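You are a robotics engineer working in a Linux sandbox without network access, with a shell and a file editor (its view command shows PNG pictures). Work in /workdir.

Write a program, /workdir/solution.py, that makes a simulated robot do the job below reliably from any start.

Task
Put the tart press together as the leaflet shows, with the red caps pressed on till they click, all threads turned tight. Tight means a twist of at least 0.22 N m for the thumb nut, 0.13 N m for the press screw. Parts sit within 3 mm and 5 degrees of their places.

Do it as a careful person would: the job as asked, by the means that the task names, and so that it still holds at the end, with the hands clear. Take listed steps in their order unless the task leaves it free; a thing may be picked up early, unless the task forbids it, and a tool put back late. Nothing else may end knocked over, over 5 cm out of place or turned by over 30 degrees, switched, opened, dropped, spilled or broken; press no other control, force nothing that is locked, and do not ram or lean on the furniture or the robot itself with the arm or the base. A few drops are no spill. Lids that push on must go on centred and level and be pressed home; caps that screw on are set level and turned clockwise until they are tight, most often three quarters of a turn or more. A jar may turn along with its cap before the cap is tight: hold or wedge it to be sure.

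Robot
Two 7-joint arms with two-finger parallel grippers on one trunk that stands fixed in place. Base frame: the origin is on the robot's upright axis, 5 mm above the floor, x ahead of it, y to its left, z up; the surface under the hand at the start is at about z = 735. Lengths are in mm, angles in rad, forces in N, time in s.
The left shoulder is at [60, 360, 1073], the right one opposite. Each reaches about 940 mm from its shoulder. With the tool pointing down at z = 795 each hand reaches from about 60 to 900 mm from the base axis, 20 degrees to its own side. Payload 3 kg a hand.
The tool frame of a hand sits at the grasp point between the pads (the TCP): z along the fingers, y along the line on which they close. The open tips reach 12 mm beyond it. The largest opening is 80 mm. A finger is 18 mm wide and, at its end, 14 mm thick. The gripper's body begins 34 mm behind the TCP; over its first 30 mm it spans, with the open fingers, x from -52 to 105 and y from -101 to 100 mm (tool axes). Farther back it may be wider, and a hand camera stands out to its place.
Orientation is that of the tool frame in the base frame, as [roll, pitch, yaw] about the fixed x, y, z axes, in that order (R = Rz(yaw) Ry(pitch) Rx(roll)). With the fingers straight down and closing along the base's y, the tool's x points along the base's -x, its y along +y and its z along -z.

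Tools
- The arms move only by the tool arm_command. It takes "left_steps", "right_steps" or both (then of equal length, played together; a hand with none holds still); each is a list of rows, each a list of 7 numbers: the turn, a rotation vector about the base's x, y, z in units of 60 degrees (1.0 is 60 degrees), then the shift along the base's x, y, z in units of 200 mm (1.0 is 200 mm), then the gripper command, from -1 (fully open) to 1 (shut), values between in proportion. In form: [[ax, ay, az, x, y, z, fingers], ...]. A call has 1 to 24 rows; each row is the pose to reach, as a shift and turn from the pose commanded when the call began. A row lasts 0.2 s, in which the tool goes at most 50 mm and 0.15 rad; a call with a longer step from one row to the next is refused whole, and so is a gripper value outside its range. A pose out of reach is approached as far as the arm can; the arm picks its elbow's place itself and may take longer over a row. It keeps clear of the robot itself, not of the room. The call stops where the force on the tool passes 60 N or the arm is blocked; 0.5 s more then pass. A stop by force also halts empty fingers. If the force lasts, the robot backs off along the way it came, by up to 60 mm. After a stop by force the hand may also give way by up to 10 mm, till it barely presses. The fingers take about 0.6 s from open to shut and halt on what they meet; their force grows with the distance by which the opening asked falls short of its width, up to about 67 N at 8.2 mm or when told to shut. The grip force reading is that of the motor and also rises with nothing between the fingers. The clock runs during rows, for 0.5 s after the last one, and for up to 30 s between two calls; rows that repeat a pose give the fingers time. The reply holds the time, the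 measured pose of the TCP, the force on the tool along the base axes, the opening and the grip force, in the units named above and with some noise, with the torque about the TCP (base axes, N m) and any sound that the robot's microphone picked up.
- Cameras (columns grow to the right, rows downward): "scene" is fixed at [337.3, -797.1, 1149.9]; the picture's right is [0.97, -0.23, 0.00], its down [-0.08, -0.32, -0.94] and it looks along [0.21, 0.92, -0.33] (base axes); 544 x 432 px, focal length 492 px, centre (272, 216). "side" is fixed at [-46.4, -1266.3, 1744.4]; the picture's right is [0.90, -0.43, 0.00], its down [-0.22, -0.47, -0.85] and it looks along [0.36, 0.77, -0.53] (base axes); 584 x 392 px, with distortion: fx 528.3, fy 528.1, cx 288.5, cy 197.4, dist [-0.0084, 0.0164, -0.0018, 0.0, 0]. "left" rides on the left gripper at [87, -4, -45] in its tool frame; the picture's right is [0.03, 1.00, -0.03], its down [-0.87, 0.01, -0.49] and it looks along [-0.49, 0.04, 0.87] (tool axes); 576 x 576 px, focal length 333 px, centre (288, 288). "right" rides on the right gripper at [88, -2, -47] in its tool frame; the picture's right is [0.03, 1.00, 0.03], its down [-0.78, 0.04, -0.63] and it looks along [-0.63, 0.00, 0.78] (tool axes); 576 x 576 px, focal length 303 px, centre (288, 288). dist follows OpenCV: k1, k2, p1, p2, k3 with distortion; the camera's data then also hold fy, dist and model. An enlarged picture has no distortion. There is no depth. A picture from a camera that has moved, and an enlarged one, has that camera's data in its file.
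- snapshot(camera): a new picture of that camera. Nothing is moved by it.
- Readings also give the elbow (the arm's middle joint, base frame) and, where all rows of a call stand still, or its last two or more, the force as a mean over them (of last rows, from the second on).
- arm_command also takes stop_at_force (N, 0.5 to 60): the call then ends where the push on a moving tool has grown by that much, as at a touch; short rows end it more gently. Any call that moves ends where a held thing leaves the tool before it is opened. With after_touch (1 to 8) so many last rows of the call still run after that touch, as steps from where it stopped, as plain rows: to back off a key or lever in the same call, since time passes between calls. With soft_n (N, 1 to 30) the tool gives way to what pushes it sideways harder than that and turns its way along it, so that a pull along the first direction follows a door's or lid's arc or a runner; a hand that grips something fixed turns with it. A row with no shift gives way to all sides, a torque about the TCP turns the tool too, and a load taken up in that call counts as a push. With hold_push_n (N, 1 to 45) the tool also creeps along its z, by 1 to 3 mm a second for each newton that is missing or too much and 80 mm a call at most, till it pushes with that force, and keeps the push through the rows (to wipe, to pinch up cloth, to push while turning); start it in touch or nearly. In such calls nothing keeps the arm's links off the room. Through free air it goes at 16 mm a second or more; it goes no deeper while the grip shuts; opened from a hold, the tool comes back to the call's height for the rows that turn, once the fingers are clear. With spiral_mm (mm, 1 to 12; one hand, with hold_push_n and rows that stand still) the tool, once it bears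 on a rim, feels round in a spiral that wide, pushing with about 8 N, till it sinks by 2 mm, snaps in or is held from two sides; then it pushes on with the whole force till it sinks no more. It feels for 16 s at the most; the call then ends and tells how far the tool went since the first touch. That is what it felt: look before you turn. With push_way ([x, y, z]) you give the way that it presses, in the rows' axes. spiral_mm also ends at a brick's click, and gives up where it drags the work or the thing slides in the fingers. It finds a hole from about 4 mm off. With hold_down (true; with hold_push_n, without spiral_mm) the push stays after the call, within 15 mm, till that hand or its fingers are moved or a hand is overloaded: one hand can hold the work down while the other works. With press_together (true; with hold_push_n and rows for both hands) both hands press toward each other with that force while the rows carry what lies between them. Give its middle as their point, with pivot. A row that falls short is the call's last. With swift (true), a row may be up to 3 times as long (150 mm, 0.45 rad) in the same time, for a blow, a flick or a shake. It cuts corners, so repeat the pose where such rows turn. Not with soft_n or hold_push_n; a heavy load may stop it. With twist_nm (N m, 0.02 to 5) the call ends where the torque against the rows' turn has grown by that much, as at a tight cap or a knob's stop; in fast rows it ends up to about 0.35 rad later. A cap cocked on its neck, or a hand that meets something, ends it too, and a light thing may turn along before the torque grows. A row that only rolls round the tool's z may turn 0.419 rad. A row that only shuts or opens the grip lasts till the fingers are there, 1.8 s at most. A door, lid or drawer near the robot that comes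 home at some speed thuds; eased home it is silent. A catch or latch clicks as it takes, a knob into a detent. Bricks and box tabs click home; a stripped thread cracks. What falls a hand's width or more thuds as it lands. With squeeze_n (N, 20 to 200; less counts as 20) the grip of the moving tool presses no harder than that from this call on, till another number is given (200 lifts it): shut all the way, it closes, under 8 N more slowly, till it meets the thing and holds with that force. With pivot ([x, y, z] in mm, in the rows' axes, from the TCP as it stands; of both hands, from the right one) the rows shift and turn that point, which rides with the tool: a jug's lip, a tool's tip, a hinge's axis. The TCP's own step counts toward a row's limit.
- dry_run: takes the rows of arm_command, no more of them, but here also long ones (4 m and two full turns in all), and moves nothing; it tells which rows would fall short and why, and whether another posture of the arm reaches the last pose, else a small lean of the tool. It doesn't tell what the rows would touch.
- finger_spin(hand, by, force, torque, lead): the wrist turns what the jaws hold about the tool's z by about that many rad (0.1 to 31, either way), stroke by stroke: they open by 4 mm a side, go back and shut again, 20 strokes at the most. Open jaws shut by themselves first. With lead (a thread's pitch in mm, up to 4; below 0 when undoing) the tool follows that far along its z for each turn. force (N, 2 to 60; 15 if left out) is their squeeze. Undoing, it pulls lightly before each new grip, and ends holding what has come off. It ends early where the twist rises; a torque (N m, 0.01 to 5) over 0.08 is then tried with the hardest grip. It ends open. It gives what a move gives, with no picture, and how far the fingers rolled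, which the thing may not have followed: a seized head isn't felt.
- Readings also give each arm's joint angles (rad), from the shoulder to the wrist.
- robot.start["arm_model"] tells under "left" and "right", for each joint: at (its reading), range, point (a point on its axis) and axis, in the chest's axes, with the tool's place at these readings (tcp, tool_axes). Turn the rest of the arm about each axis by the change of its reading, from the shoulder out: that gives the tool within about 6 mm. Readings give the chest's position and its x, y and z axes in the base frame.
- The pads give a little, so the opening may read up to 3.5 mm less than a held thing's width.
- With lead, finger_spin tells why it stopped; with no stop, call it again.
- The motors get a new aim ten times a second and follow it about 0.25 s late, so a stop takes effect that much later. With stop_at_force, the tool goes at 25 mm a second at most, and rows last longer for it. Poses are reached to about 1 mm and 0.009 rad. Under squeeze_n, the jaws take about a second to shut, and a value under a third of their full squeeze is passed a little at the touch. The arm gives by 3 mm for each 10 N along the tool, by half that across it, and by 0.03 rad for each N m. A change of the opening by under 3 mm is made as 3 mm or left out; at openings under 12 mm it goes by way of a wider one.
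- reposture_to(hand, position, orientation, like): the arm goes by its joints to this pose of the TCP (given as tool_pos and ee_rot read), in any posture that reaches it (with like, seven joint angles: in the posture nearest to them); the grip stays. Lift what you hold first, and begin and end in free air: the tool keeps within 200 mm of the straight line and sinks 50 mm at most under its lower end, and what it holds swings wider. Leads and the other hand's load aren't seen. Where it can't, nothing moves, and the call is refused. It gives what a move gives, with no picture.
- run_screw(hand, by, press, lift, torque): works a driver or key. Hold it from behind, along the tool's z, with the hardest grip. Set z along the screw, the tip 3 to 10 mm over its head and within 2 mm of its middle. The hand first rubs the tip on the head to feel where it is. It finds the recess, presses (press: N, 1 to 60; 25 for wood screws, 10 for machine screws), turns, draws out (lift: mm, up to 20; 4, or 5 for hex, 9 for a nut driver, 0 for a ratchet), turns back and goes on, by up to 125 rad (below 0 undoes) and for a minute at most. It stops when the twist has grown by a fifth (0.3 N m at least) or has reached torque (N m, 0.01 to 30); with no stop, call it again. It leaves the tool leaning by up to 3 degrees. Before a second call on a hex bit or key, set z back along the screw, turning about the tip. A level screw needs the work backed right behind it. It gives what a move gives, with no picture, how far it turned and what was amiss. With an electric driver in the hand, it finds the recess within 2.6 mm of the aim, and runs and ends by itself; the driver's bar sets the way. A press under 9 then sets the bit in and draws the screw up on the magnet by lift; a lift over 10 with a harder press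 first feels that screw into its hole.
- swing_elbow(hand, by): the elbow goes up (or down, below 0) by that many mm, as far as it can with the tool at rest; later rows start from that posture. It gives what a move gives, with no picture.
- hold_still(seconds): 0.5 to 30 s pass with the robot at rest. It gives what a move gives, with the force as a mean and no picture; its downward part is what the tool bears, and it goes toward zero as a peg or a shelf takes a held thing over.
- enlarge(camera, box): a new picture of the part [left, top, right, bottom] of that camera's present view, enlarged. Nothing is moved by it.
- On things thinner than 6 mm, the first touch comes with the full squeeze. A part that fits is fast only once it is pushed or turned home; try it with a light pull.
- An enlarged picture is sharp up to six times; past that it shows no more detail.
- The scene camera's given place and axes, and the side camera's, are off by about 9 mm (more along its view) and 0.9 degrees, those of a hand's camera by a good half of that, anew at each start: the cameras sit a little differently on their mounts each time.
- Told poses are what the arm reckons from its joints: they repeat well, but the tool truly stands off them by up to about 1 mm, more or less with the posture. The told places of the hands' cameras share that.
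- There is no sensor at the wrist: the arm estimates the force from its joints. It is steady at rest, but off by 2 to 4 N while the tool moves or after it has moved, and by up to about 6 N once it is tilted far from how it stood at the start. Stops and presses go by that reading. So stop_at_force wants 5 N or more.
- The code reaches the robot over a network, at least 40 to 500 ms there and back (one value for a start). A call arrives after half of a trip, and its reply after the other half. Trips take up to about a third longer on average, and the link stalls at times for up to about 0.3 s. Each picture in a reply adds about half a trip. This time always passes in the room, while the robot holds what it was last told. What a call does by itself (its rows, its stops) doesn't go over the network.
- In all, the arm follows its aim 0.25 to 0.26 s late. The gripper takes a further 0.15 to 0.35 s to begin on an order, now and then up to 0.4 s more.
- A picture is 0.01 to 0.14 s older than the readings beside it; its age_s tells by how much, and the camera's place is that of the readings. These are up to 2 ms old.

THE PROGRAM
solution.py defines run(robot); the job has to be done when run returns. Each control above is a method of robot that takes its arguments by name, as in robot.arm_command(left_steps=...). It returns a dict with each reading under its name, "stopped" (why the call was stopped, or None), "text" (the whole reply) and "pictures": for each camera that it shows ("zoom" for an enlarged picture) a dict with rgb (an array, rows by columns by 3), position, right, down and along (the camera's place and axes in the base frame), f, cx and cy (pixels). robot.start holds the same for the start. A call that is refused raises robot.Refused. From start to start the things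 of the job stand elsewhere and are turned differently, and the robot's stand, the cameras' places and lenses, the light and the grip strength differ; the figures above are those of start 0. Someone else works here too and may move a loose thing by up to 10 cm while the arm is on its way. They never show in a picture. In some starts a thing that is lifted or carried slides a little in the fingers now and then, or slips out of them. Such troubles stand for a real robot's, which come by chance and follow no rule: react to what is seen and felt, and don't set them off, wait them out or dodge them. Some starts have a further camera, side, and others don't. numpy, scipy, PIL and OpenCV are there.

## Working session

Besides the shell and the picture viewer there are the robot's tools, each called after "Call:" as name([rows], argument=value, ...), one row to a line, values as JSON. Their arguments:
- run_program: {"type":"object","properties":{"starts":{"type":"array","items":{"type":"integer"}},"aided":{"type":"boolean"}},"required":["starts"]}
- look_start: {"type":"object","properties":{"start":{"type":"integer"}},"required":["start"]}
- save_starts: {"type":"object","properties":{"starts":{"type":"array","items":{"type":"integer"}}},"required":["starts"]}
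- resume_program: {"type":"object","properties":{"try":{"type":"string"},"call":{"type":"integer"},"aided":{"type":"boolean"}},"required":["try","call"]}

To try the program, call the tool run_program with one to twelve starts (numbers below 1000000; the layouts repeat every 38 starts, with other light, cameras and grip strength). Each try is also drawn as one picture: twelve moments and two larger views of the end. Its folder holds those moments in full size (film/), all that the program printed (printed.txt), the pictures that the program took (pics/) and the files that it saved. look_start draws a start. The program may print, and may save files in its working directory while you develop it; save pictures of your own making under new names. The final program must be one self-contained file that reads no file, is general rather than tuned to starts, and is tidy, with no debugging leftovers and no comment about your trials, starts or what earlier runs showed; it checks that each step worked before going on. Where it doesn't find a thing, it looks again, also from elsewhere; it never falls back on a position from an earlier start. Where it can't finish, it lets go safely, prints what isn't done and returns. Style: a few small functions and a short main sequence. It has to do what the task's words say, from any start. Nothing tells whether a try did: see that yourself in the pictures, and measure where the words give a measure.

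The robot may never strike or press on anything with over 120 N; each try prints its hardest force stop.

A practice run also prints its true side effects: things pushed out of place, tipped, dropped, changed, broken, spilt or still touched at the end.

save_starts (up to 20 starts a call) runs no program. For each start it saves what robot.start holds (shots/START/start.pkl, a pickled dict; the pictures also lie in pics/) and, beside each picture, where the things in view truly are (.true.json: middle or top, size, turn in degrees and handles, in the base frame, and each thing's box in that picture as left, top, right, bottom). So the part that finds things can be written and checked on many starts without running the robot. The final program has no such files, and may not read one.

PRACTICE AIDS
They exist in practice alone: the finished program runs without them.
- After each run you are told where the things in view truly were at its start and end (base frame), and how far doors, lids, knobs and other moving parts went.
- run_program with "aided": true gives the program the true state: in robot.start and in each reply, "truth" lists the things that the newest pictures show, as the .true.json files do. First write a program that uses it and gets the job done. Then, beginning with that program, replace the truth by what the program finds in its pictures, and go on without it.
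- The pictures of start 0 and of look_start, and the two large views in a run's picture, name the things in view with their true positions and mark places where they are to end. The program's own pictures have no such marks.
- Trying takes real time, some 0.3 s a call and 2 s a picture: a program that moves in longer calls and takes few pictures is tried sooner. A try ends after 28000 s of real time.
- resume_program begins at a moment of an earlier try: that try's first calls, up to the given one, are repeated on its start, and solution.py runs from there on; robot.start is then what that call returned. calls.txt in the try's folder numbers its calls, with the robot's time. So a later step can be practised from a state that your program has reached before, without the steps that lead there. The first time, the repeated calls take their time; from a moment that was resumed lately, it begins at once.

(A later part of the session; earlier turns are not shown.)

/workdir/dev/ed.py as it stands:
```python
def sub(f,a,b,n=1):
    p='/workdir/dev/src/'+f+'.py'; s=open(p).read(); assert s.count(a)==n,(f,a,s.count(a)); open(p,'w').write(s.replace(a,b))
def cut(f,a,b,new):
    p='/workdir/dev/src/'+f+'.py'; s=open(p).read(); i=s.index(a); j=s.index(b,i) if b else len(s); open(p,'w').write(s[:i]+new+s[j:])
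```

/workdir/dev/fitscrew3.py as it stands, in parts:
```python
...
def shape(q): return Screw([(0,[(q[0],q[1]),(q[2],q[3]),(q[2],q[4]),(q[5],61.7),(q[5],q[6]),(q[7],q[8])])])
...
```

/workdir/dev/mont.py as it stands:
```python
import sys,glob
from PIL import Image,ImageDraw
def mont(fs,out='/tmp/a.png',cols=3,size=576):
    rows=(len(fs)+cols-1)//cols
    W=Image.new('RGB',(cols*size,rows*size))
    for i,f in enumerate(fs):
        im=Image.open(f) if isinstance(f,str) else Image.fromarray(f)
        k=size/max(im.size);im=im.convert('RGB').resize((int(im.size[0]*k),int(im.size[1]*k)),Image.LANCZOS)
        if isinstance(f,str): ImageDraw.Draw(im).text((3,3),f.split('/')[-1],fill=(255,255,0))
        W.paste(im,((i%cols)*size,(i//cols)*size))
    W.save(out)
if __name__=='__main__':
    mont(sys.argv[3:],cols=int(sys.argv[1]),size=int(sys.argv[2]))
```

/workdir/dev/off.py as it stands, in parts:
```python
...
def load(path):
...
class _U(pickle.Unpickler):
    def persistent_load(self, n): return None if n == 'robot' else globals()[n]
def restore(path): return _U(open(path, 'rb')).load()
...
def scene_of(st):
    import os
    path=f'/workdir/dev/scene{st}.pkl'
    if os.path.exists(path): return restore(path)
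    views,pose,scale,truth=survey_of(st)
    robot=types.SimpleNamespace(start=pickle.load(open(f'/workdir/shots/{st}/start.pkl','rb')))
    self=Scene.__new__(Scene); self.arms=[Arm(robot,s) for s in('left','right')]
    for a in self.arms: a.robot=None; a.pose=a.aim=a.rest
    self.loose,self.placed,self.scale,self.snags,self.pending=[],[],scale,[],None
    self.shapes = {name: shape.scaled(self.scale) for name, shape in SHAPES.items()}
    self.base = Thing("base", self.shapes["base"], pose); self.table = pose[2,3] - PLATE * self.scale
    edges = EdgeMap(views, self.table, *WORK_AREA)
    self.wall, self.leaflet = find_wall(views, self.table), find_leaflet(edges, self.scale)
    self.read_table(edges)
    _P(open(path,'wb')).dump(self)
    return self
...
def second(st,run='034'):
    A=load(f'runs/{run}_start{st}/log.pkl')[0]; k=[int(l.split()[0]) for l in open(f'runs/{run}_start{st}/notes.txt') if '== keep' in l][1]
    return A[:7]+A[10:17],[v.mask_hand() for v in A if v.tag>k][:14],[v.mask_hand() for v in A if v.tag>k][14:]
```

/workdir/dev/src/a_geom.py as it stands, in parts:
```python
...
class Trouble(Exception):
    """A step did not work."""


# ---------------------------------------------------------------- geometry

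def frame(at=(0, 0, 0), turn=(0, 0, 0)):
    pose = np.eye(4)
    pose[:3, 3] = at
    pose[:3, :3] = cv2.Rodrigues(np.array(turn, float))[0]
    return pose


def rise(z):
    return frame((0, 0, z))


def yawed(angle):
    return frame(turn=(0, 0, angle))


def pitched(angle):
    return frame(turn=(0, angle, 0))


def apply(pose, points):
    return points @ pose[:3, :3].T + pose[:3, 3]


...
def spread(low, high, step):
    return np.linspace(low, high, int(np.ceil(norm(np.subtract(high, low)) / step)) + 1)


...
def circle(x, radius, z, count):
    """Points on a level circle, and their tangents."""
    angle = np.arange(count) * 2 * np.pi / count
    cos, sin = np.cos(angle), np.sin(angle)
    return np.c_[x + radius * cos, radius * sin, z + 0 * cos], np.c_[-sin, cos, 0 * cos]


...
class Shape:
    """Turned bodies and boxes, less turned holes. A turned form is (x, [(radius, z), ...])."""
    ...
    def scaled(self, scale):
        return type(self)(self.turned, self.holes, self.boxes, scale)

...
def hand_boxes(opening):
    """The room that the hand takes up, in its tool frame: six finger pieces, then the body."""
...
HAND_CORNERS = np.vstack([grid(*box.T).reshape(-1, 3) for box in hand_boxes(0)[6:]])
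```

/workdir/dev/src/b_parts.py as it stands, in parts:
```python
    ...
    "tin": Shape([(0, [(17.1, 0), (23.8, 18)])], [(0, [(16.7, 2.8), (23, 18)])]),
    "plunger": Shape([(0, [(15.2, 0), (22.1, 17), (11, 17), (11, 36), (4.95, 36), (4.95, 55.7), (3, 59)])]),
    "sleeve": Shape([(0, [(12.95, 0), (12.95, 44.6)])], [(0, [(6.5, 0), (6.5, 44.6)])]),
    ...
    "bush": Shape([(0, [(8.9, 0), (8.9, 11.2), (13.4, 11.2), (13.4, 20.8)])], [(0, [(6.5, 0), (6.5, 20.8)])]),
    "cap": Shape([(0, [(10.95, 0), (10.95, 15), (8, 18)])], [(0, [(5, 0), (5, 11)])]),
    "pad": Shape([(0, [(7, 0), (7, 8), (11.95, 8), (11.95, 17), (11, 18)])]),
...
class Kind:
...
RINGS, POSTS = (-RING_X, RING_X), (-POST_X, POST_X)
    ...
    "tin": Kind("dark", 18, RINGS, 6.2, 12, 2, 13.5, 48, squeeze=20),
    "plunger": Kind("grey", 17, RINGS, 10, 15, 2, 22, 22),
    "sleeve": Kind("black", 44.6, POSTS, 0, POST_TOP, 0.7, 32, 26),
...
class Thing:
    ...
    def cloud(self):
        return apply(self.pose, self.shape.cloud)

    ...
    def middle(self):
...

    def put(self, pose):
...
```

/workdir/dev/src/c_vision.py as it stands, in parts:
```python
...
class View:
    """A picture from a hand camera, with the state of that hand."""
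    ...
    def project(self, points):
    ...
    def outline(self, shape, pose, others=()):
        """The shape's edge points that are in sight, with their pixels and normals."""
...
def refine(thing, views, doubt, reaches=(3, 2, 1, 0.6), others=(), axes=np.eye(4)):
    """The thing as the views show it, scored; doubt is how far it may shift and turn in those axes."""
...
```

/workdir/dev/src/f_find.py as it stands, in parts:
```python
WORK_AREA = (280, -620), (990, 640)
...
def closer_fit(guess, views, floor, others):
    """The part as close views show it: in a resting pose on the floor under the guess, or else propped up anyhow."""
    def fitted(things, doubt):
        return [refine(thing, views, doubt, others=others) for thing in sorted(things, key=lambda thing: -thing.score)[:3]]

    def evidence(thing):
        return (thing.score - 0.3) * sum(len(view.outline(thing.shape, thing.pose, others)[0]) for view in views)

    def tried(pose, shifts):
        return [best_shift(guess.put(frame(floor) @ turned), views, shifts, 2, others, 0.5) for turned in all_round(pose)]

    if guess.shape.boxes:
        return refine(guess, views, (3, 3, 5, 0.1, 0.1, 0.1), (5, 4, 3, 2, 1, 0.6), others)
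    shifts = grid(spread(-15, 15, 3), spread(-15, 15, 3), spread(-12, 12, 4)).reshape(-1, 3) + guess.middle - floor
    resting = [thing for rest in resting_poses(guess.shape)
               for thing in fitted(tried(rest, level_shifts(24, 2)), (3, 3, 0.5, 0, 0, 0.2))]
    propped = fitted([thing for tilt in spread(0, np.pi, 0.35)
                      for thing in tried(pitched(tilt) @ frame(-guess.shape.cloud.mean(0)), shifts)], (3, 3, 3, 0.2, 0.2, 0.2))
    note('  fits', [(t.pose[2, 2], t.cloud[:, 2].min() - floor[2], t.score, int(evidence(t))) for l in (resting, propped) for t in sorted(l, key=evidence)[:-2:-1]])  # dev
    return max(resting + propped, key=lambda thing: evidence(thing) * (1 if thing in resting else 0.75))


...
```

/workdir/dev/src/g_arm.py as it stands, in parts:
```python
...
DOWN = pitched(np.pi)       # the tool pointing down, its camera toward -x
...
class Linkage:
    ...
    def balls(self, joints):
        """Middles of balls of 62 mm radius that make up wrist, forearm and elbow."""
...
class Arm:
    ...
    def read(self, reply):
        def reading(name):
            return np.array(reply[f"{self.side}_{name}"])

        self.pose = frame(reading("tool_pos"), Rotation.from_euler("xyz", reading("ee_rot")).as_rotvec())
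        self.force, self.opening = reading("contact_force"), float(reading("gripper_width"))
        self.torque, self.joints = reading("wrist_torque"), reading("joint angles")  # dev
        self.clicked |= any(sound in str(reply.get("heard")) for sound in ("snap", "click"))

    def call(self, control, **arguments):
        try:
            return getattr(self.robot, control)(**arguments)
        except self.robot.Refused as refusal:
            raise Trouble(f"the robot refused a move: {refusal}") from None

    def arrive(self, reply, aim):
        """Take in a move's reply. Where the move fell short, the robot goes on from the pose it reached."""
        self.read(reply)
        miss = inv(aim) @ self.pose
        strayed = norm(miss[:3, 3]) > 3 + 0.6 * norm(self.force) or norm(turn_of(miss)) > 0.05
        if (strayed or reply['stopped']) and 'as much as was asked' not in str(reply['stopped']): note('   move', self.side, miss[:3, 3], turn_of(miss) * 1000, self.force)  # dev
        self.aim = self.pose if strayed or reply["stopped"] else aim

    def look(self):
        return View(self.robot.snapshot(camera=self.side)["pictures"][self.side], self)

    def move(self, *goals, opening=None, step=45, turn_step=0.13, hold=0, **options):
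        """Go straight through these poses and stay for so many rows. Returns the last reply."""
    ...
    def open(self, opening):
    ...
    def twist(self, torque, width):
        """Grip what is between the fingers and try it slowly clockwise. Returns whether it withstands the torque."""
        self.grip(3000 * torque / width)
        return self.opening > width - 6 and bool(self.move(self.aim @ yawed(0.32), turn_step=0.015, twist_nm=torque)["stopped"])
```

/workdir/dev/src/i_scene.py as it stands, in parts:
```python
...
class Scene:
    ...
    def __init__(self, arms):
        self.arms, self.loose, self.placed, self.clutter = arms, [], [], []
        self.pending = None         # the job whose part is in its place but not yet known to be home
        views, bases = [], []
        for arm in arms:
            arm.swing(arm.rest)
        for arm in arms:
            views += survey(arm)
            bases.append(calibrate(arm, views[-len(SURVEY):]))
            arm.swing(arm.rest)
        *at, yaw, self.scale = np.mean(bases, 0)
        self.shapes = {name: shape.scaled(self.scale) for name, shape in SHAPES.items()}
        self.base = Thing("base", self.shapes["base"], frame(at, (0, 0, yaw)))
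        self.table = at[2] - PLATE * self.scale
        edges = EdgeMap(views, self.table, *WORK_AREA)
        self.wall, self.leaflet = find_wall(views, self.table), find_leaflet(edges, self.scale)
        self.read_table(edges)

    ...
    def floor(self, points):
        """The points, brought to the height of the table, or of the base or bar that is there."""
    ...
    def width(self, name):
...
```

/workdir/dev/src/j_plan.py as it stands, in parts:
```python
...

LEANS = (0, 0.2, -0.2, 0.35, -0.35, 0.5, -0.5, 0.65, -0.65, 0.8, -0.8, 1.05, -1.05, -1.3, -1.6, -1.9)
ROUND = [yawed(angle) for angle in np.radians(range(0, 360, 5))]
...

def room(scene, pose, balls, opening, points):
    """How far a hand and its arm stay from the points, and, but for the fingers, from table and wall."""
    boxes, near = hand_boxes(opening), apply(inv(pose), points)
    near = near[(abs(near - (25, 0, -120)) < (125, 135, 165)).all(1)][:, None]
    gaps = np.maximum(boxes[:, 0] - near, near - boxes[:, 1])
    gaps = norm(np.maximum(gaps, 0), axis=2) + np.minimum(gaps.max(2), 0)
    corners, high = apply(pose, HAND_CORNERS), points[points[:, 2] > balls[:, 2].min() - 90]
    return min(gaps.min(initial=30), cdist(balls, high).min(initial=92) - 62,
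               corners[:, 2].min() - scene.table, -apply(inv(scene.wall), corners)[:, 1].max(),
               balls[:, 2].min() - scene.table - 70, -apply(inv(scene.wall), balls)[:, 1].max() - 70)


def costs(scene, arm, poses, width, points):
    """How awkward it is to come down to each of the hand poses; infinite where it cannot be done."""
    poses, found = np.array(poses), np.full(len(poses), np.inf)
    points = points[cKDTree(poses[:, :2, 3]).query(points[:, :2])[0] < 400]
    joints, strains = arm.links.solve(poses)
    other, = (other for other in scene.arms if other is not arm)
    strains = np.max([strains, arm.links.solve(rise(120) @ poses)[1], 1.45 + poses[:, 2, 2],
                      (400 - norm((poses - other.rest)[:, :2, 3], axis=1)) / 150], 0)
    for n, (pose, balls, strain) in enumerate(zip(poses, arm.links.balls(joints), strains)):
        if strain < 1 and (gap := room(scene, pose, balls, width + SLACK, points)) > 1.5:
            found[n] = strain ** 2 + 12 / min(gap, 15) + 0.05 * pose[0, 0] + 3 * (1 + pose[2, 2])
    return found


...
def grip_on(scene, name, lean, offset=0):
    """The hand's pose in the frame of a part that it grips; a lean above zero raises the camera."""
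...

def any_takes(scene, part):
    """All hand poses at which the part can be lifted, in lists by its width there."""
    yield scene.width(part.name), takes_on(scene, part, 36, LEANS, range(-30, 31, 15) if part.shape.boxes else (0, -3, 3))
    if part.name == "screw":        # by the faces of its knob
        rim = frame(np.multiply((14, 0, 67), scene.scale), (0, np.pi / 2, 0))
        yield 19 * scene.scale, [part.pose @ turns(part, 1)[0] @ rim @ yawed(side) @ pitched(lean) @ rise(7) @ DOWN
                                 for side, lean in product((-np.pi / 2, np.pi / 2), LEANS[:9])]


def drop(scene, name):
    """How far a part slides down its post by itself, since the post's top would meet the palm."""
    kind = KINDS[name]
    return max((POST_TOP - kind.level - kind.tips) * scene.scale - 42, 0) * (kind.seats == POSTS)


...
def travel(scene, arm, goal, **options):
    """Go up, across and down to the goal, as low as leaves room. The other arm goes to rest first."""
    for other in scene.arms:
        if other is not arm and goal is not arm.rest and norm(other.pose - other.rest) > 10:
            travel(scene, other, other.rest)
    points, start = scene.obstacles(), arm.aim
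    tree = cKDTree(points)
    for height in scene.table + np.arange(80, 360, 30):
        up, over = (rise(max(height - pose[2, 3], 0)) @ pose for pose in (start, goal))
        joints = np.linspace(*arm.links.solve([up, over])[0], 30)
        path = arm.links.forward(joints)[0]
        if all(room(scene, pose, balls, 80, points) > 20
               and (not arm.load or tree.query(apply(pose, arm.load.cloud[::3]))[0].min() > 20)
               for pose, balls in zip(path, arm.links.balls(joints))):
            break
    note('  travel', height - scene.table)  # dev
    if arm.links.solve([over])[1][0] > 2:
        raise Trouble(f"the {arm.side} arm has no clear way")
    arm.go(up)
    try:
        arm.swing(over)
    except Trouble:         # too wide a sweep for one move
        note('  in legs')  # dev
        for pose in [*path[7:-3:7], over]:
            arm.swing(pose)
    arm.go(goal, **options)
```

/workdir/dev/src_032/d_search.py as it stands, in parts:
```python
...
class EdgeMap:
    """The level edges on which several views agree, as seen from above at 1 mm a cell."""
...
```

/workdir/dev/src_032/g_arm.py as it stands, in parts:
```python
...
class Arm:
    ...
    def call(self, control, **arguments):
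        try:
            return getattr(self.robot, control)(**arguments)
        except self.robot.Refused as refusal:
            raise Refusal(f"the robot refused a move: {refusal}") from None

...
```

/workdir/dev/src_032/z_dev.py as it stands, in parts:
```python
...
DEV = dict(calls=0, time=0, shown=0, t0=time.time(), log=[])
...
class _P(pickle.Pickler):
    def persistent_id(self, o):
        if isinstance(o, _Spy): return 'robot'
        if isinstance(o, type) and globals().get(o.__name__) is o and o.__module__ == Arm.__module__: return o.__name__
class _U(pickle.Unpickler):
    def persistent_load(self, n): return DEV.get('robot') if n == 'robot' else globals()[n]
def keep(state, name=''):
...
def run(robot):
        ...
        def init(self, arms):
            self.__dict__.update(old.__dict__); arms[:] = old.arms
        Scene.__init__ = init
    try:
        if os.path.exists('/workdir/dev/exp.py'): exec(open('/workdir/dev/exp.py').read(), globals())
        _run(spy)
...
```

View /tmp/a.png

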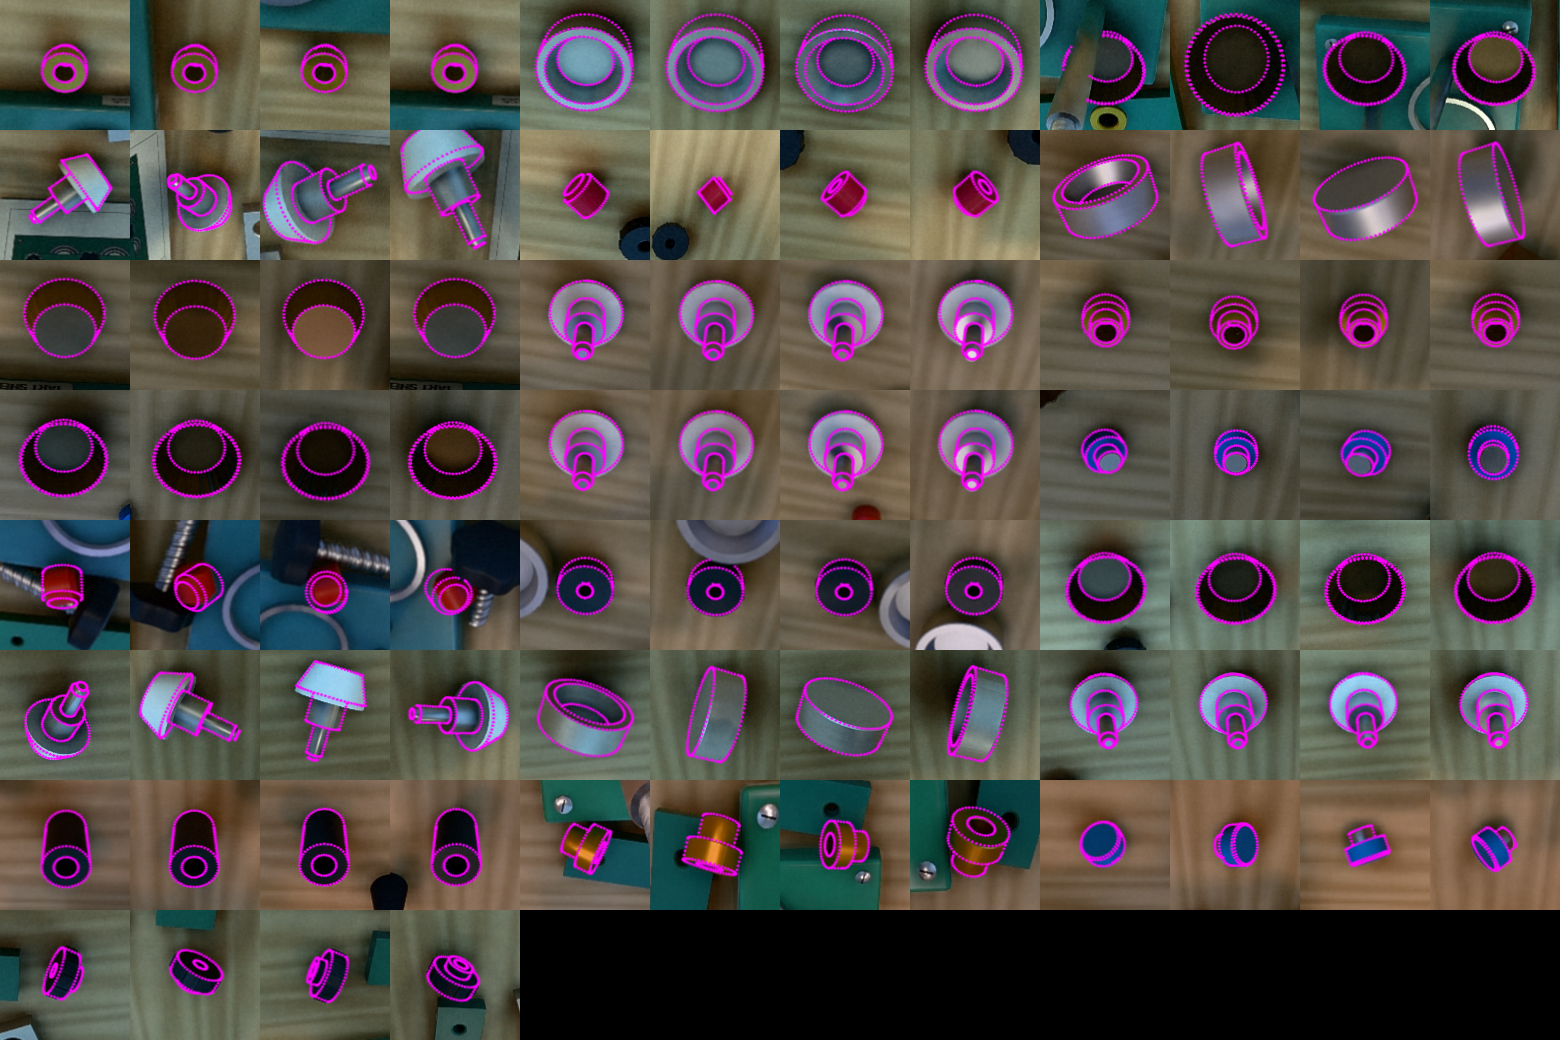

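```bash
cd /workdir && cat > /tmp/x.py <<'E'
exec(open('/workdir/dev/off.py').read())
def note(*a): pass
out=[]
for st,a,b in ((9,275,291),(7,378,397)):
    sc=restore(f'dev/drop{st}.pkl'); V=[v for v in second(st)[2] if a<v.tag<=b]
    g=[g for g in sc.loose if g not in sc.old and g.name=='plunger' and abs(g.pose[2,2])<.9][0]
    s=closer_fit(g,V,sc.floor(g.middle),[]); s2=refine(s,V,(3,3,3,.1,.1,.1)); print(s.score,s2.score,s2.pose[2,2],s2.cloud[:,2].min()-sc.table,s2.middle-s.middle)
    for t in (s,s2):
      for v in V[1:3]:
        u=v.project(s.middle[None])[0]; im=cv2.resize(cv2.getRectSubPix(v.rgb,(130,130),tuple(map(float,u))),None,fx=3,fy=3,interpolation=cv2.INTER_CUBIC)
        for p in v.outline(t.shape,t.pose)[1]: cv2.circle(im,tuple((((p-u)+65)*3-.5).round().astype(int)),1,(255,0,255),-1)
        out.append(im)
cv2.imwrite('/tmp/a.png',np.vstack([np.hstack(out[:4]),np.hstack(out[4:])])[...,::-1])
E
python3 /tmp/x.py
```

```text
0.44004354984802607 0.4417389783814055 0.3555397325943704 0.2547329050383951 [ 0.2  -0.08  0.21]
0.3717743851417719 0.39760747911781946 0.3479652614880661 1.6172107035408771 [-0.22  0.02  1.09]
```

View /tmp/a.png

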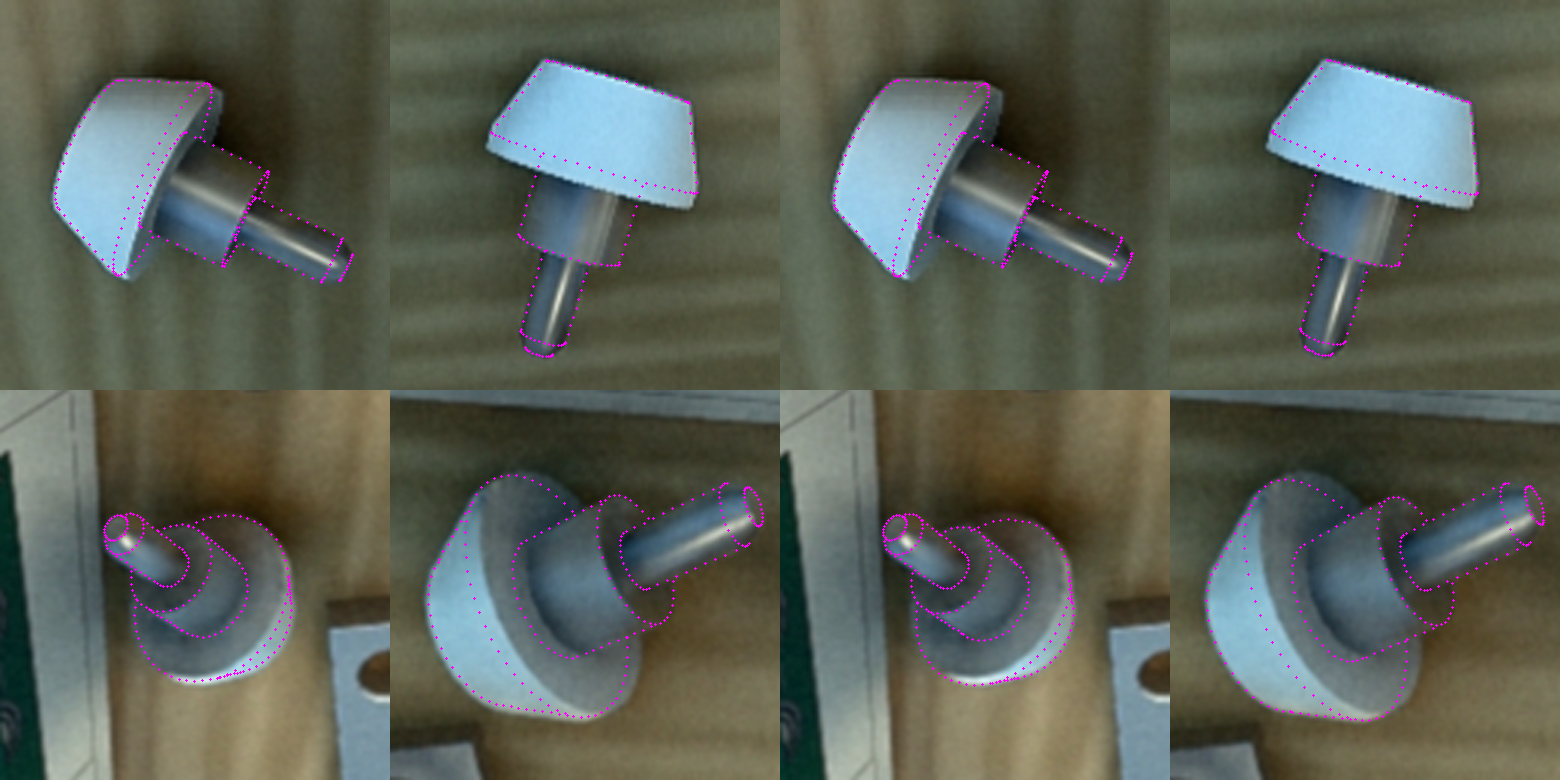

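```bash
cd /workdir && cat > dev/dims2.py <<'E'
exec(open('/workdir/dev/off.py').read())
def note(*a): pass
def case(st,a,b,name,xy):
    sc=restore(f'dev/drop{st}.pkl'); V=[v for v in second(st)[2] if a<v.tag<=b]
    g=min([g for g in sc.loose if g.name==name],key=lambda g:norm(g.middle[:2]-xy))
    return sc.scale,V,closer_fit(g,V,sc.floor(g.middle),[]),sc.table
def tune(C,make,x):
    def f(x): 
        R=[refine(Thing(t.name,make(x).scaled(s),t.pose),V,(1,1,1,.03,.03,.03),(1.5,1,.6)) for s,V,t,_ in C]; return np.mean([r.score for r in R]),R
    x=np.array(x,float); b,R=f(x)
    for step in (.8,.4,.2):
        for _ in range(2):
            for k in range(len(x)):
                for d in (step,-step):
                    y=x.copy(); y[k]+=d; v,Q=f(y)
                    if v>b: x,b,R=y,v,Q; break
        print(x,b,[round(r.score,2) for r in R],[round(r.cloud[:,2].min()-c[3],1) for r,c in zip(R,C)],flush=True)
if sys.argv[1]=='p':
    C=[case(9,275,291,'plunger',(562,239)),case(7,378,397,'plunger',(837,-168)),case(9,345,361,'plunger',(711,280))]
    tune(C,lambda x:Shape([(0,[(x[0],0),(x[1],x[2]),(11,x[2]),(11,x[3]),(4.95,x[3]),(4.95,x[4]),(3,x[5])])]),[15.2,22.5,20,36,56.5,60])
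else:
    C=[case(7,432,448,'cap',(395,148)),case(7,464,999,'cap',(653,-194))]
    tune(C,lambda x:Shape([(0,[(x[0],0),(x[0],x[1]),(x[2],x[3])])],[(0,[(x[4],0),(x[4],11)])]),[10.95,15,8,18,5])
E
export OMP_NUM_THREADS=1; (python3 dev/dims2.py p > /tmp/o1 2>&1 & python3 dev/dims2.py c > /tmp/o2 2>&1; wait); cat /tmp/o1 /tmp/o2; grep -h "seated cap\|pressed cap\|seated plunger" runs/032_start*/notes.txt | cut -c1-100
```

```text
[16.  22.5 20.  36.  57.3 59.2] 0.6101152942586143 [np.float64(0.59), np.float64(0.54), np.float64(0.71)] [np.float64(-0.5), np.float64(0.9), np.float64(-0.6)]
[16.4 22.1 20.  36.  56.9 59.2] 0.6114994470006136 [np.float64(0.6), np.float64(0.54), np.float64(0.7)] [np.float64(-1.0), np.float64(0.3), np.float64(-0.5)]
[16.4 22.1 20.  35.8 56.7 59.2] 0.6121150999496331 [np.float64(0.6), np.float64(0.54), np.float64(0.7)] [np.float64(-1.0), np.float64(0.3), np.float64(-0.4)]
[10.95 15.    8.   18.    5.8 ] 0.7550353066480644 [np.float64(0.69), np.float64(0.82)] [np.float64(-0.1), np.float64(1.0)]
[10.55 15.    8.   18.    5.8 ] 0.7624871692724838 [np.float64(0.7), np.float64(0.82)] [np.float64(0.5), np.float64(1.2)]
[10.55 15.    7.8  18.    5.8 ] 0.7634027943191867 [np.float64(0.7), np.float64(0.83)] [np.float64(0.5), np.float64(1.2)]
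165   seated plunger [-0.12 0.17 1.32] [-2.33 -5.10] 0.60
184   seated plunger [-0.01 0.22 0.71] [2.84 4.60] 0.62
336   seated cap [0.10 0.05 2.74] [0.22 6.74] 0.82
344   pressed cap 35 [1.08 0.05 0.07] [-0.80 0.00 5.10]
346   seated cap [0.25 -0.34 0.72] [0.83 7.59] 0.79
384   seated cap [0.08 -0.22 1.11] [-3.35 -1.30] 0.80
392   pressed cap 35 [0.98 0.48 0.03] [0.70 3.50 0.80]
394   seated cap [0.20 -0.31 0.71] [-0.82 1.71] 0.79
252   seated plunger [0.20 -0.10 1.35] [-0.88 -6.82] 0.65
274   seated plunger [0.22 -0.10 0.49] [-1.14 -5.46] 0.66
481   seated cap [0.08 -0.22 0.80] [-0.65 -1.66] 0.79
489   pressed cap 35 [1.32 -0.49 1.11] [1.30 -0.50 1.80]
491   seated cap [0.03 -0.14 0.68] [1.10 0.51] 0.82
532   seated cap [0.05 -0.01 1.37] [-0.54 -6.29] 0.83
540   pressed cap 35 [1.41 0.59 0.52] [-1.00 0.50 4.10]
542   seated cap [0.25 -0.35 0.77] [-0.67 -4.30] 0.83
236   seated plunger [-0.00 -0.02 1.41] [-8.45 -3.86] 0.57
299   seated plunger [0.00 0.03 0.65] [-4.47 2.58] 0.61
499   seated cap [0.06 -0.05 0.68] [-1.47 -3.35] 0.82
507   pressed cap 35 [3.47 1.23 2.07] [1.80 -1.80 5.60]
509   pressed cap 45 [4.77 1.53 1.07] [3.20 -1.90 5.10]
511   seated cap [0.12 -0.25 0.51] [-0.08 -1.64] 0.83
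549   seated cap [-0.06 -0.05 0.62] [-0.93 2.63] 0.77
557   pressed cap 35 [1.60 0.92 1.86] [1.50 -0.70 5.70]
559   pressed cap 45 [1.80 0.02 0.86] [3.00 -0.50 3.20]
561   seated cap [0.14 -0.27 0.09] [0.76 3.27] 0.82
181   seated plunger [-0.12 -0.19 1.25] [2.43 -5.59] 0.64
203   seated plunger [0.12 -0.22 0.66] [2.89 -0.51] 0.66
376   seated cap [0.04 -0.17 0.50] [-1.83 -0.13] 0.83
384   pressed cap 35 [1.28 0.17 0.40] [-4.10 -0.80 5.90]
386   seated cap [0.17 -0.31 0.39] [-2.46 3.60] 0.84
408   seated cap [0.06 0.02 0.23] [-1.84 -1.65] 0.83
416   pressed cap 35 [0.94 -0.38 0.71] [-0.10 -1.10 1.50]
418   seated cap [-0.07 -0.11 2.82] [-4.07 -0.16] 0.82
470   seated cap [-0.39 -0.63 -0.13] [-4.77 -0.09] 0.80
478   pressed cap 35 [0.71 -0.39 0.73] [-0.20 0.90 1.60]
480   seated cap [-0.06 -0.14 2.95] [-6.44 1.43] 0.82
532   seated cap [-0.39 -0.63 -0.10] [-7.07 1.85] 0.80
540   pressed cap 35 [0.58 -0.93 0.45] [-2.00 0.70 9.40]
542   seated cap [0.15 -0.36 2.92] [-7.05 4.73] 0.83
594   seated cap [-0.34 -0.58 1.04] [-7.88 4.63] 0.78
602   pressed cap 35 [0.94 -0.80 0.64] [0.80 0.50 1.40]
604   seated cap [-0.02 -0.20 3.07] [-8.25 6.81] 0.83
656   seated cap [-0.38 -0.62 0.04] [-8.68 7.45] 0.80
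664   pressed cap 35 [0.75 -1.00 0.72] [-0.70 -1.60 3.40]
666   seated cap [0.23 -0.41 2.52] [-8.94 9.20] 0.84
718   seated cap [-0.29 -0.56 1.31] [-9.19 8.92] 0.81
726   pressed cap 35 [1.05 -0.39 0.79] [0.30 -0.80 -0.30]
728   seated cap [0.09 -0.29 2.63] [-9.41 10.58] 0.85
```

```bash
cd /workdir
grep -h -E "  twist|  spin " runs/032_start{1,3,5}/notes.txt | cut -c1-135 | grep -E "twist|True" | head -60; grep -h "  down" runs/032_start*/notes.txt | grep -v "\[0.00 0.00\]" -B2 | cut -c1-100 | head -30
```

```text
498   twist False 0.32 [-0.13 0.14 -0.03] [0.90 1.30 -2.20] None
501   spin stop the twist at the wrist rose to the torque asked for
501   spin 0.71 2.71 True [1.43 -0.17 0.95] [-0.01 0.19 0.02]
505   twist True 0.13 [-0.07 0.40 -0.10] [2.50 2.10 -2.90] stopped in row 12 (right hand): the torque grew by
573   twist False 0.32 [-0.08 -0.72 -0.11] [-4.10 -0.90 -0.80] None
576   spin stop the twist at the wrist rose to the torque asked for
576   spin 0.80 2.88 True [0.52 0.59 -0.64] [-0.26 -0.54 0.01]
580   twist True 0.01 [-0.63 0.13 -0.14] [-0.20 2.70 2.40] stopped in row 3 (left hand): the torque grew by t
663   spin stop the twist at the wrist rose to the torque asked for
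663   spin 3.32 2.01 True [0.27 -0.85 -0.00] [-0.01 0.31 0.01]
667   twist True 0.02 [-0.14 0.23 0.09] [2.80 0.90 -0.70] stopped in row 5 (right hand): the torque grew by 
655   twist False 0.32 [-0.07 -0.04 0.05] [0.70 0.90 2.10] None
658   spin stop the twist at the wrist rose to the torque asked for
658   spin 0.89 9.48 True [0.47 0.21 -0.89] [-0.30 0.00 0.07]
662   twist False 0.29 [-0.24 0.14 0.92] [-1.80 1.70 2.00] None
665   spin stop the twist at the wrist rose to the torque asked for
665   spin 0 4.29 True [0.17 -1.49 0.41] [-0.10 0.26 0.20]
669   twist True 0.26 [0.21 0.05 0.09] [0.40 1.50 2.90] stopped in row 20 (right hand): the torque grew by
725   twist False 0.32 [-0.16 0.01 0.03] [1.30 2.20 0.00] None
728   spin stop the twist at the wrist rose to the torque asked for
728   spin 1.61 8.83 True [0.40 0.12 -0.51] [-0.03 -0.20 0.13]
732   twist True 0.06 [-0.56 -0.05 -0.26] [-1.00 1.70 3.30] stopped in row 6 (right hand): the torque grew by 
813   spin stop the twist at the wrist rose to the torque asked for
813   spin 3.20 2.01 True [0.68 0.79 1.21] [-0.13 -0.13 0.14]
817   twist True 0.05 [-0.18 -0.02 0.20] [-0.60 1.20 0.80] stopped in row 6 (right hand): the torque grew by 
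707   twist False 0.31 [-0.14 0.37 0.11] [1.70 0.30 0.10] None
710   spin stop the twist at the wrist rose to the torque asked for
710   spin 0.09 5.17 True [0.16 -0.55 -0.58] [0.00 0.30 0.08]
714   twist False 0.30 [0.17 0.39 0.34] [2.80 -1.30 1.30] None
717   spin stop the twist at the wrist rose to the torque asked for
717   spin 0 7.73 True [0.16 -0.45 -0.78] [-0.01 0.37 0.17]
721   twist False 0.31 [-0.25 0.42 0.52] [1.80 -0.10 0.30] None
724   spin stop the twist at the wrist rose to the torque asked for
724   spin 0 4.00 True [-0.14 -0.25 -0.38] [-0.01 0.31 0.12]
728   twist True 0.04 [-0.13 0.33 0.04] [1.30 -0.70 0.70] stopped in row 5 (right hand): the torque grew by 
772   twist False 0.32 [0.02 -0.11 0.03] [-2.60 -2.70 -0.70] None
775   spin stop the twist at the wrist rose to the torque asked for
775   spin 0.94 8.92 True [-0.07 -0.16 1.27] [0.03 0.04 -0.17]
779   twist True 0.24 [-0.29 -0.01 0.01] [-2.00 3.00 2.40] stopped in row 18 (left hand): the torque grew by 
843   twist False 0.32 [-0.12 0.43 0.07] [1.60 1.00 -0.30] None
846   spin stop the twist at the wrist rose to the torque asked for
846   spin 1.60 0.73 True [0.37 1.01 0.34] [-0.05 0.33 0.17]
850   twist True 0.01 [0.04 0.35 0.18] [1.80 0.10 0.50] stopped in row 3 (right hand): the torque grew by 
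321   down sleeve [0.00 0.00] [0.83 -0.06 37.27] [2.80 -0.80 -1.00]
324   down sleeve [0.00 0.00] [1.23 0.24 15.37] [3.10 -0.20 -1.20]
327   down sleeve [1.00 0.00] [1.43 0.14 5.07] [0.70 -0.20 -0.90]
330   down sleeve [0.50 0.87] [1.53 0.14 1.57] [3.40 0.50 1.20]
```

```bash
cd /workdir && cp -r dev/src dev/src_034 && python3 - <<'E'
exec(open('dev/ed.py').read())
# models
sub('b_parts','[(15.2, 0), (22.1, 17), (11, 17), (11, 36), (4.95, 36), (4.95, 55.7), (3, 59)]','[(15.3, 0), (22.5, 20), (11, 20), (11, 36), (4.95, 36), (4.95, 56.7), (3, 59.2)]')
sub('b_parts','Kind("grey", 17, RINGS, 10, 15, 2, 22, 22)','Kind("grey", 20, RINGS, 10, 15, 2, 23, 22)')
sub('b_parts','[(0, [(5, 0), (5, 11)])]','[(0, [(5.7, 0), (5, 11)])]')
# closer fit
sub('f_find','''        return [refine(thing, views, doubt, others=others) for thing in sorted(things, key=lambda thing: -thing.score)[:3]]
''','''        return [refine(thing.put(thing.pose @ yawed(roll)), views, doubt, others=others)
                for thing in sorted(things, key=lambda thing: -thing.score)[:3] for roll in thing.shape.rolls]
''')
sub('f_find','(1 if thing in resting else 0.75))','(0.75 + 0.25 * (thing in resting) + 0.03 * thing.pose[2, 2]))')
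# arm
sub('g_arm','''        self.force, self.opening = reading("contact_force"), float(reading("gripper_width"))
        self.torque, self.joints = reading("wrist_torque"), reading("joint angles")  # dev
''','''        self.force, self.torque = reading("contact_force"), reading("wrist_torque")
        self.opening = float(reading("gripper_width"))
        self.joints = reading("joint angles")  # dev
''')
sub('g_arm','''        self.aim = self.pose if strayed or reply["stopped"] else aim
''','''        self.aim = self.pose if strayed or reply["stopped"] else aim
        if self.load and (self.opening < 4 or "left the tool" in str(reply["stopped"])):
            raise Slip(f"the {self.load.name} slipped out of the fingers")
''')
sub('g_arm','''        return self.opening > width - 6 and bool(self.move(self.aim @ yawed(0.32), turn_step=0.015, twist_nm=torque)["stopped"])
''','''        before = self.torque[2]
        stopped = self.move(self.aim @ yawed(0.32), turn_step=0.015, twist_nm=torque)["stopped"]
        return self.opening > width - 6 and (bool(stopped) or self.torque[2] - max(before, 0) > torque)
''')
sub('a_geom','''    """A step did not work."""
''','''    """A step did not work."""


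class Slip(Trouble):
    """A part has left the fingers."""


class Refusal(Trouble):
    """The robot would not make a move."""
''')
sub('g_arm','raise Trouble(f"the robot refused','raise Refusal(f"the robot refused')
sub('j_plan','    except Trouble:         # too wide','    except Refusal:         # too wide')
sub('i_scene','''        self.pending = None         # the job whose part is in its place but not yet known to be home
''','''        self.pending = None         # the job whose part may be in its place, but is not yet known to be home
        self.snags = []             # poses of the hand at which a job went wrong
''')
sub('i_scene','''        edges = EdgeMap(views, self.table, *WORK_AREA)
''','''        self.first_images = [view.image for view in views]
        edges = EdgeMap(views, self.table, *WORK_AREA)
''')
sub('z_dev','''        if isinstance(o, _Spy): return 'robot'
''','''        if isinstance(o, _Spy): return 'robot'
        if isinstance(o, np.ndarray) and o.shape == (576, 576, 3): return 'image'
''')
sub('z_dev',"return DEV.get('robot') if n == 'robot' else globals()[n]","return DEV.get(n) if n in ('robot', 'image') else globals()[n]")
sub('z_dev','''arms[:] = old.arms
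''','''arms[:] = old.arms
            DEV['log'] = L = pickle.load(open(os.path.dirname(path) + '/log.pkl', 'rb'))[:17]
            self.first_images = [View(dict(l, rgb=cv2.imdecode(l['rgb'], 1)), arms[0]).image for l in L[:7] + L[10:17]]
''')
E
sed -i "s/return None if n == 'robot' else/return None if n in ('robot','image') else/" dev/off.py; grep -h "left the tool" runs/032_start*/notes.txt | cut -c1-200 | head -4; grep -h -A3 "left the tool" runs/032_start3/notes.txt | cut -c1-160 | head
```

```text
114    * arm_command {'stopped in row 3 (left hand)': 'the held thing left the tool; the commanded pose is now the measured one'}
74    * arm_command {'heard': 'thud', 'stopped in row 4 (left hand)': 'the held thing left the tool; the commanded pose is now the measured one'}
114    * arm_command {'stopped in row 3 (left hand)': 'the held thing left the tool; the commanded pose is now the measured one'}
114    move left [0.35 -0.22 -0.07] [0.60 2.00 -3.59] [0.70 -0.70 -0.70]
114   TROUBLE <run_path>.Trouble: the left hand did not get where it was sent
115   travel 80.00
```

```bash
cd /workdir && python3 - <<'E'
exec(open('dev/ed.py').read())
sub('g_arm','''            raise Slip(f"the {self.load.name} slipped out of the fingers")
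''','''            name, self.load = self.load.name, None
            raise Slip(f"the {name} slipped out of the fingers")
''')
sub('j_plan','LEANS = (0, 0.2, -0.2, 0.35, -0.35, 0.5, -0.5, 0.65, -0.65, 0.8, -0.8, 1.05, -1.05, -1.3, -1.6, -1.9)','LEANS = (0, 0.2, -0.2, 0.35, -0.35, 0.5, -0.5, 0.65, -0.65)')
sub('j_plan','LEANS[:9]','LEANS',3)
cut('j_plan','def room(','def costs(','''def hand_gap(pose, opening, points):
    """How far a hand stays from the points; below zero where it runs into them."""
    boxes, near = hand_boxes(opening), apply(inv(pose), points)
    near = near[(abs(near - (25, 0, -120)) < (125, 135, 165)).all(1)][:, None]
    gaps = np.maximum(boxes[:, 0] - near, near - boxes[:, 1])
    return (norm(np.maximum(gaps, 0), axis=2) + np.minimum(gaps.max(2), 0)).min(initial=30)


def tips_height(pose, opening):
    return (pose @ rise(12))[2, 3] - abs(pose[2, :2]) @ (9, opening / 2 + 15)


def room(scene, pose, balls, opening, points):
    """How far a hand and its arm stay from the points, and, but for the fingers, from table and wall."""
    corners, high = apply(pose, HAND_CORNERS), points[points[:, 2] > balls[:, 2].min() - 90]
    return min(hand_gap(pose, opening, points), cdist(balls, high).min(initial=92) - 62,
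               corners[:, 2].min() - scene.table, -apply(inv(scene.wall), corners)[:, 1].max(),
               balls[:, 2].min() - scene.table - 70, -apply(inv(scene.wall), balls)[:, 1].max() - 70)


''')
sub('j_plan','''3 * (1 + pose[2, 2])
    return found
''','''3 * (1 + pose[2, 2])
    return found + sum(3 * (norm((poses - snag) / (1, 1, 1, 30), axis=(1, 2)) < 1) for snag in scene.snags)
''')
cut('j_plan','def any_takes(','def drop(','''def any_grips(scene, part):
    """All poses of the hand on the part in its first turn, in lists by the part's width there."""
    name, (radius, height), leans = part.name, part.shape.cloud[-1, [0, 2]], spread(-np.pi, np.pi, 0.08)
    shifts = product(range(-30, 31, 15), [0]) if part.shape.boxes else ((0, 0), (-3, 0), (3, 0), (0, 4))
    yield scene.width(name), [rise(z) @ grip_on(scene, name, lean, x) for (x, z), lean in product(shifts, leans)]
    if abs(part.pose[2, 2]) < 0.5:      # it lies, so its end faces can be gripped
        out, low = np.multiply((14, 57), scene.scale) if name == "screw" else (max(radius - 10, 0), 0)
        rim = frame((out, 0, (low + height) / 2), (0, np.pi / 2, 0))
        yield height - low, [rim @ yawed(side) @ pitched(lean) @ rise(7) @ DOWN
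                             for side, lean in product((-np.pi / 2, np.pi / 2), LEANS)]


''')
E
sed -n '/^def mounting_jobs/,/^def sliding_jobs/p' dev/src/j_plan.py | head -5
```

```text
def mounting_jobs(scene, part):
    """The ways to bring the part straight to a free seat."""
    name, width, points = part.name, scene.width(part.name), scene.obstacles(part)
    seats = [rise(drop(scene, name)) @ scene.seat(name, x) for x in scene.free_seats(name)]
    takes = takes_on(scene, part, len(ROUND))
```

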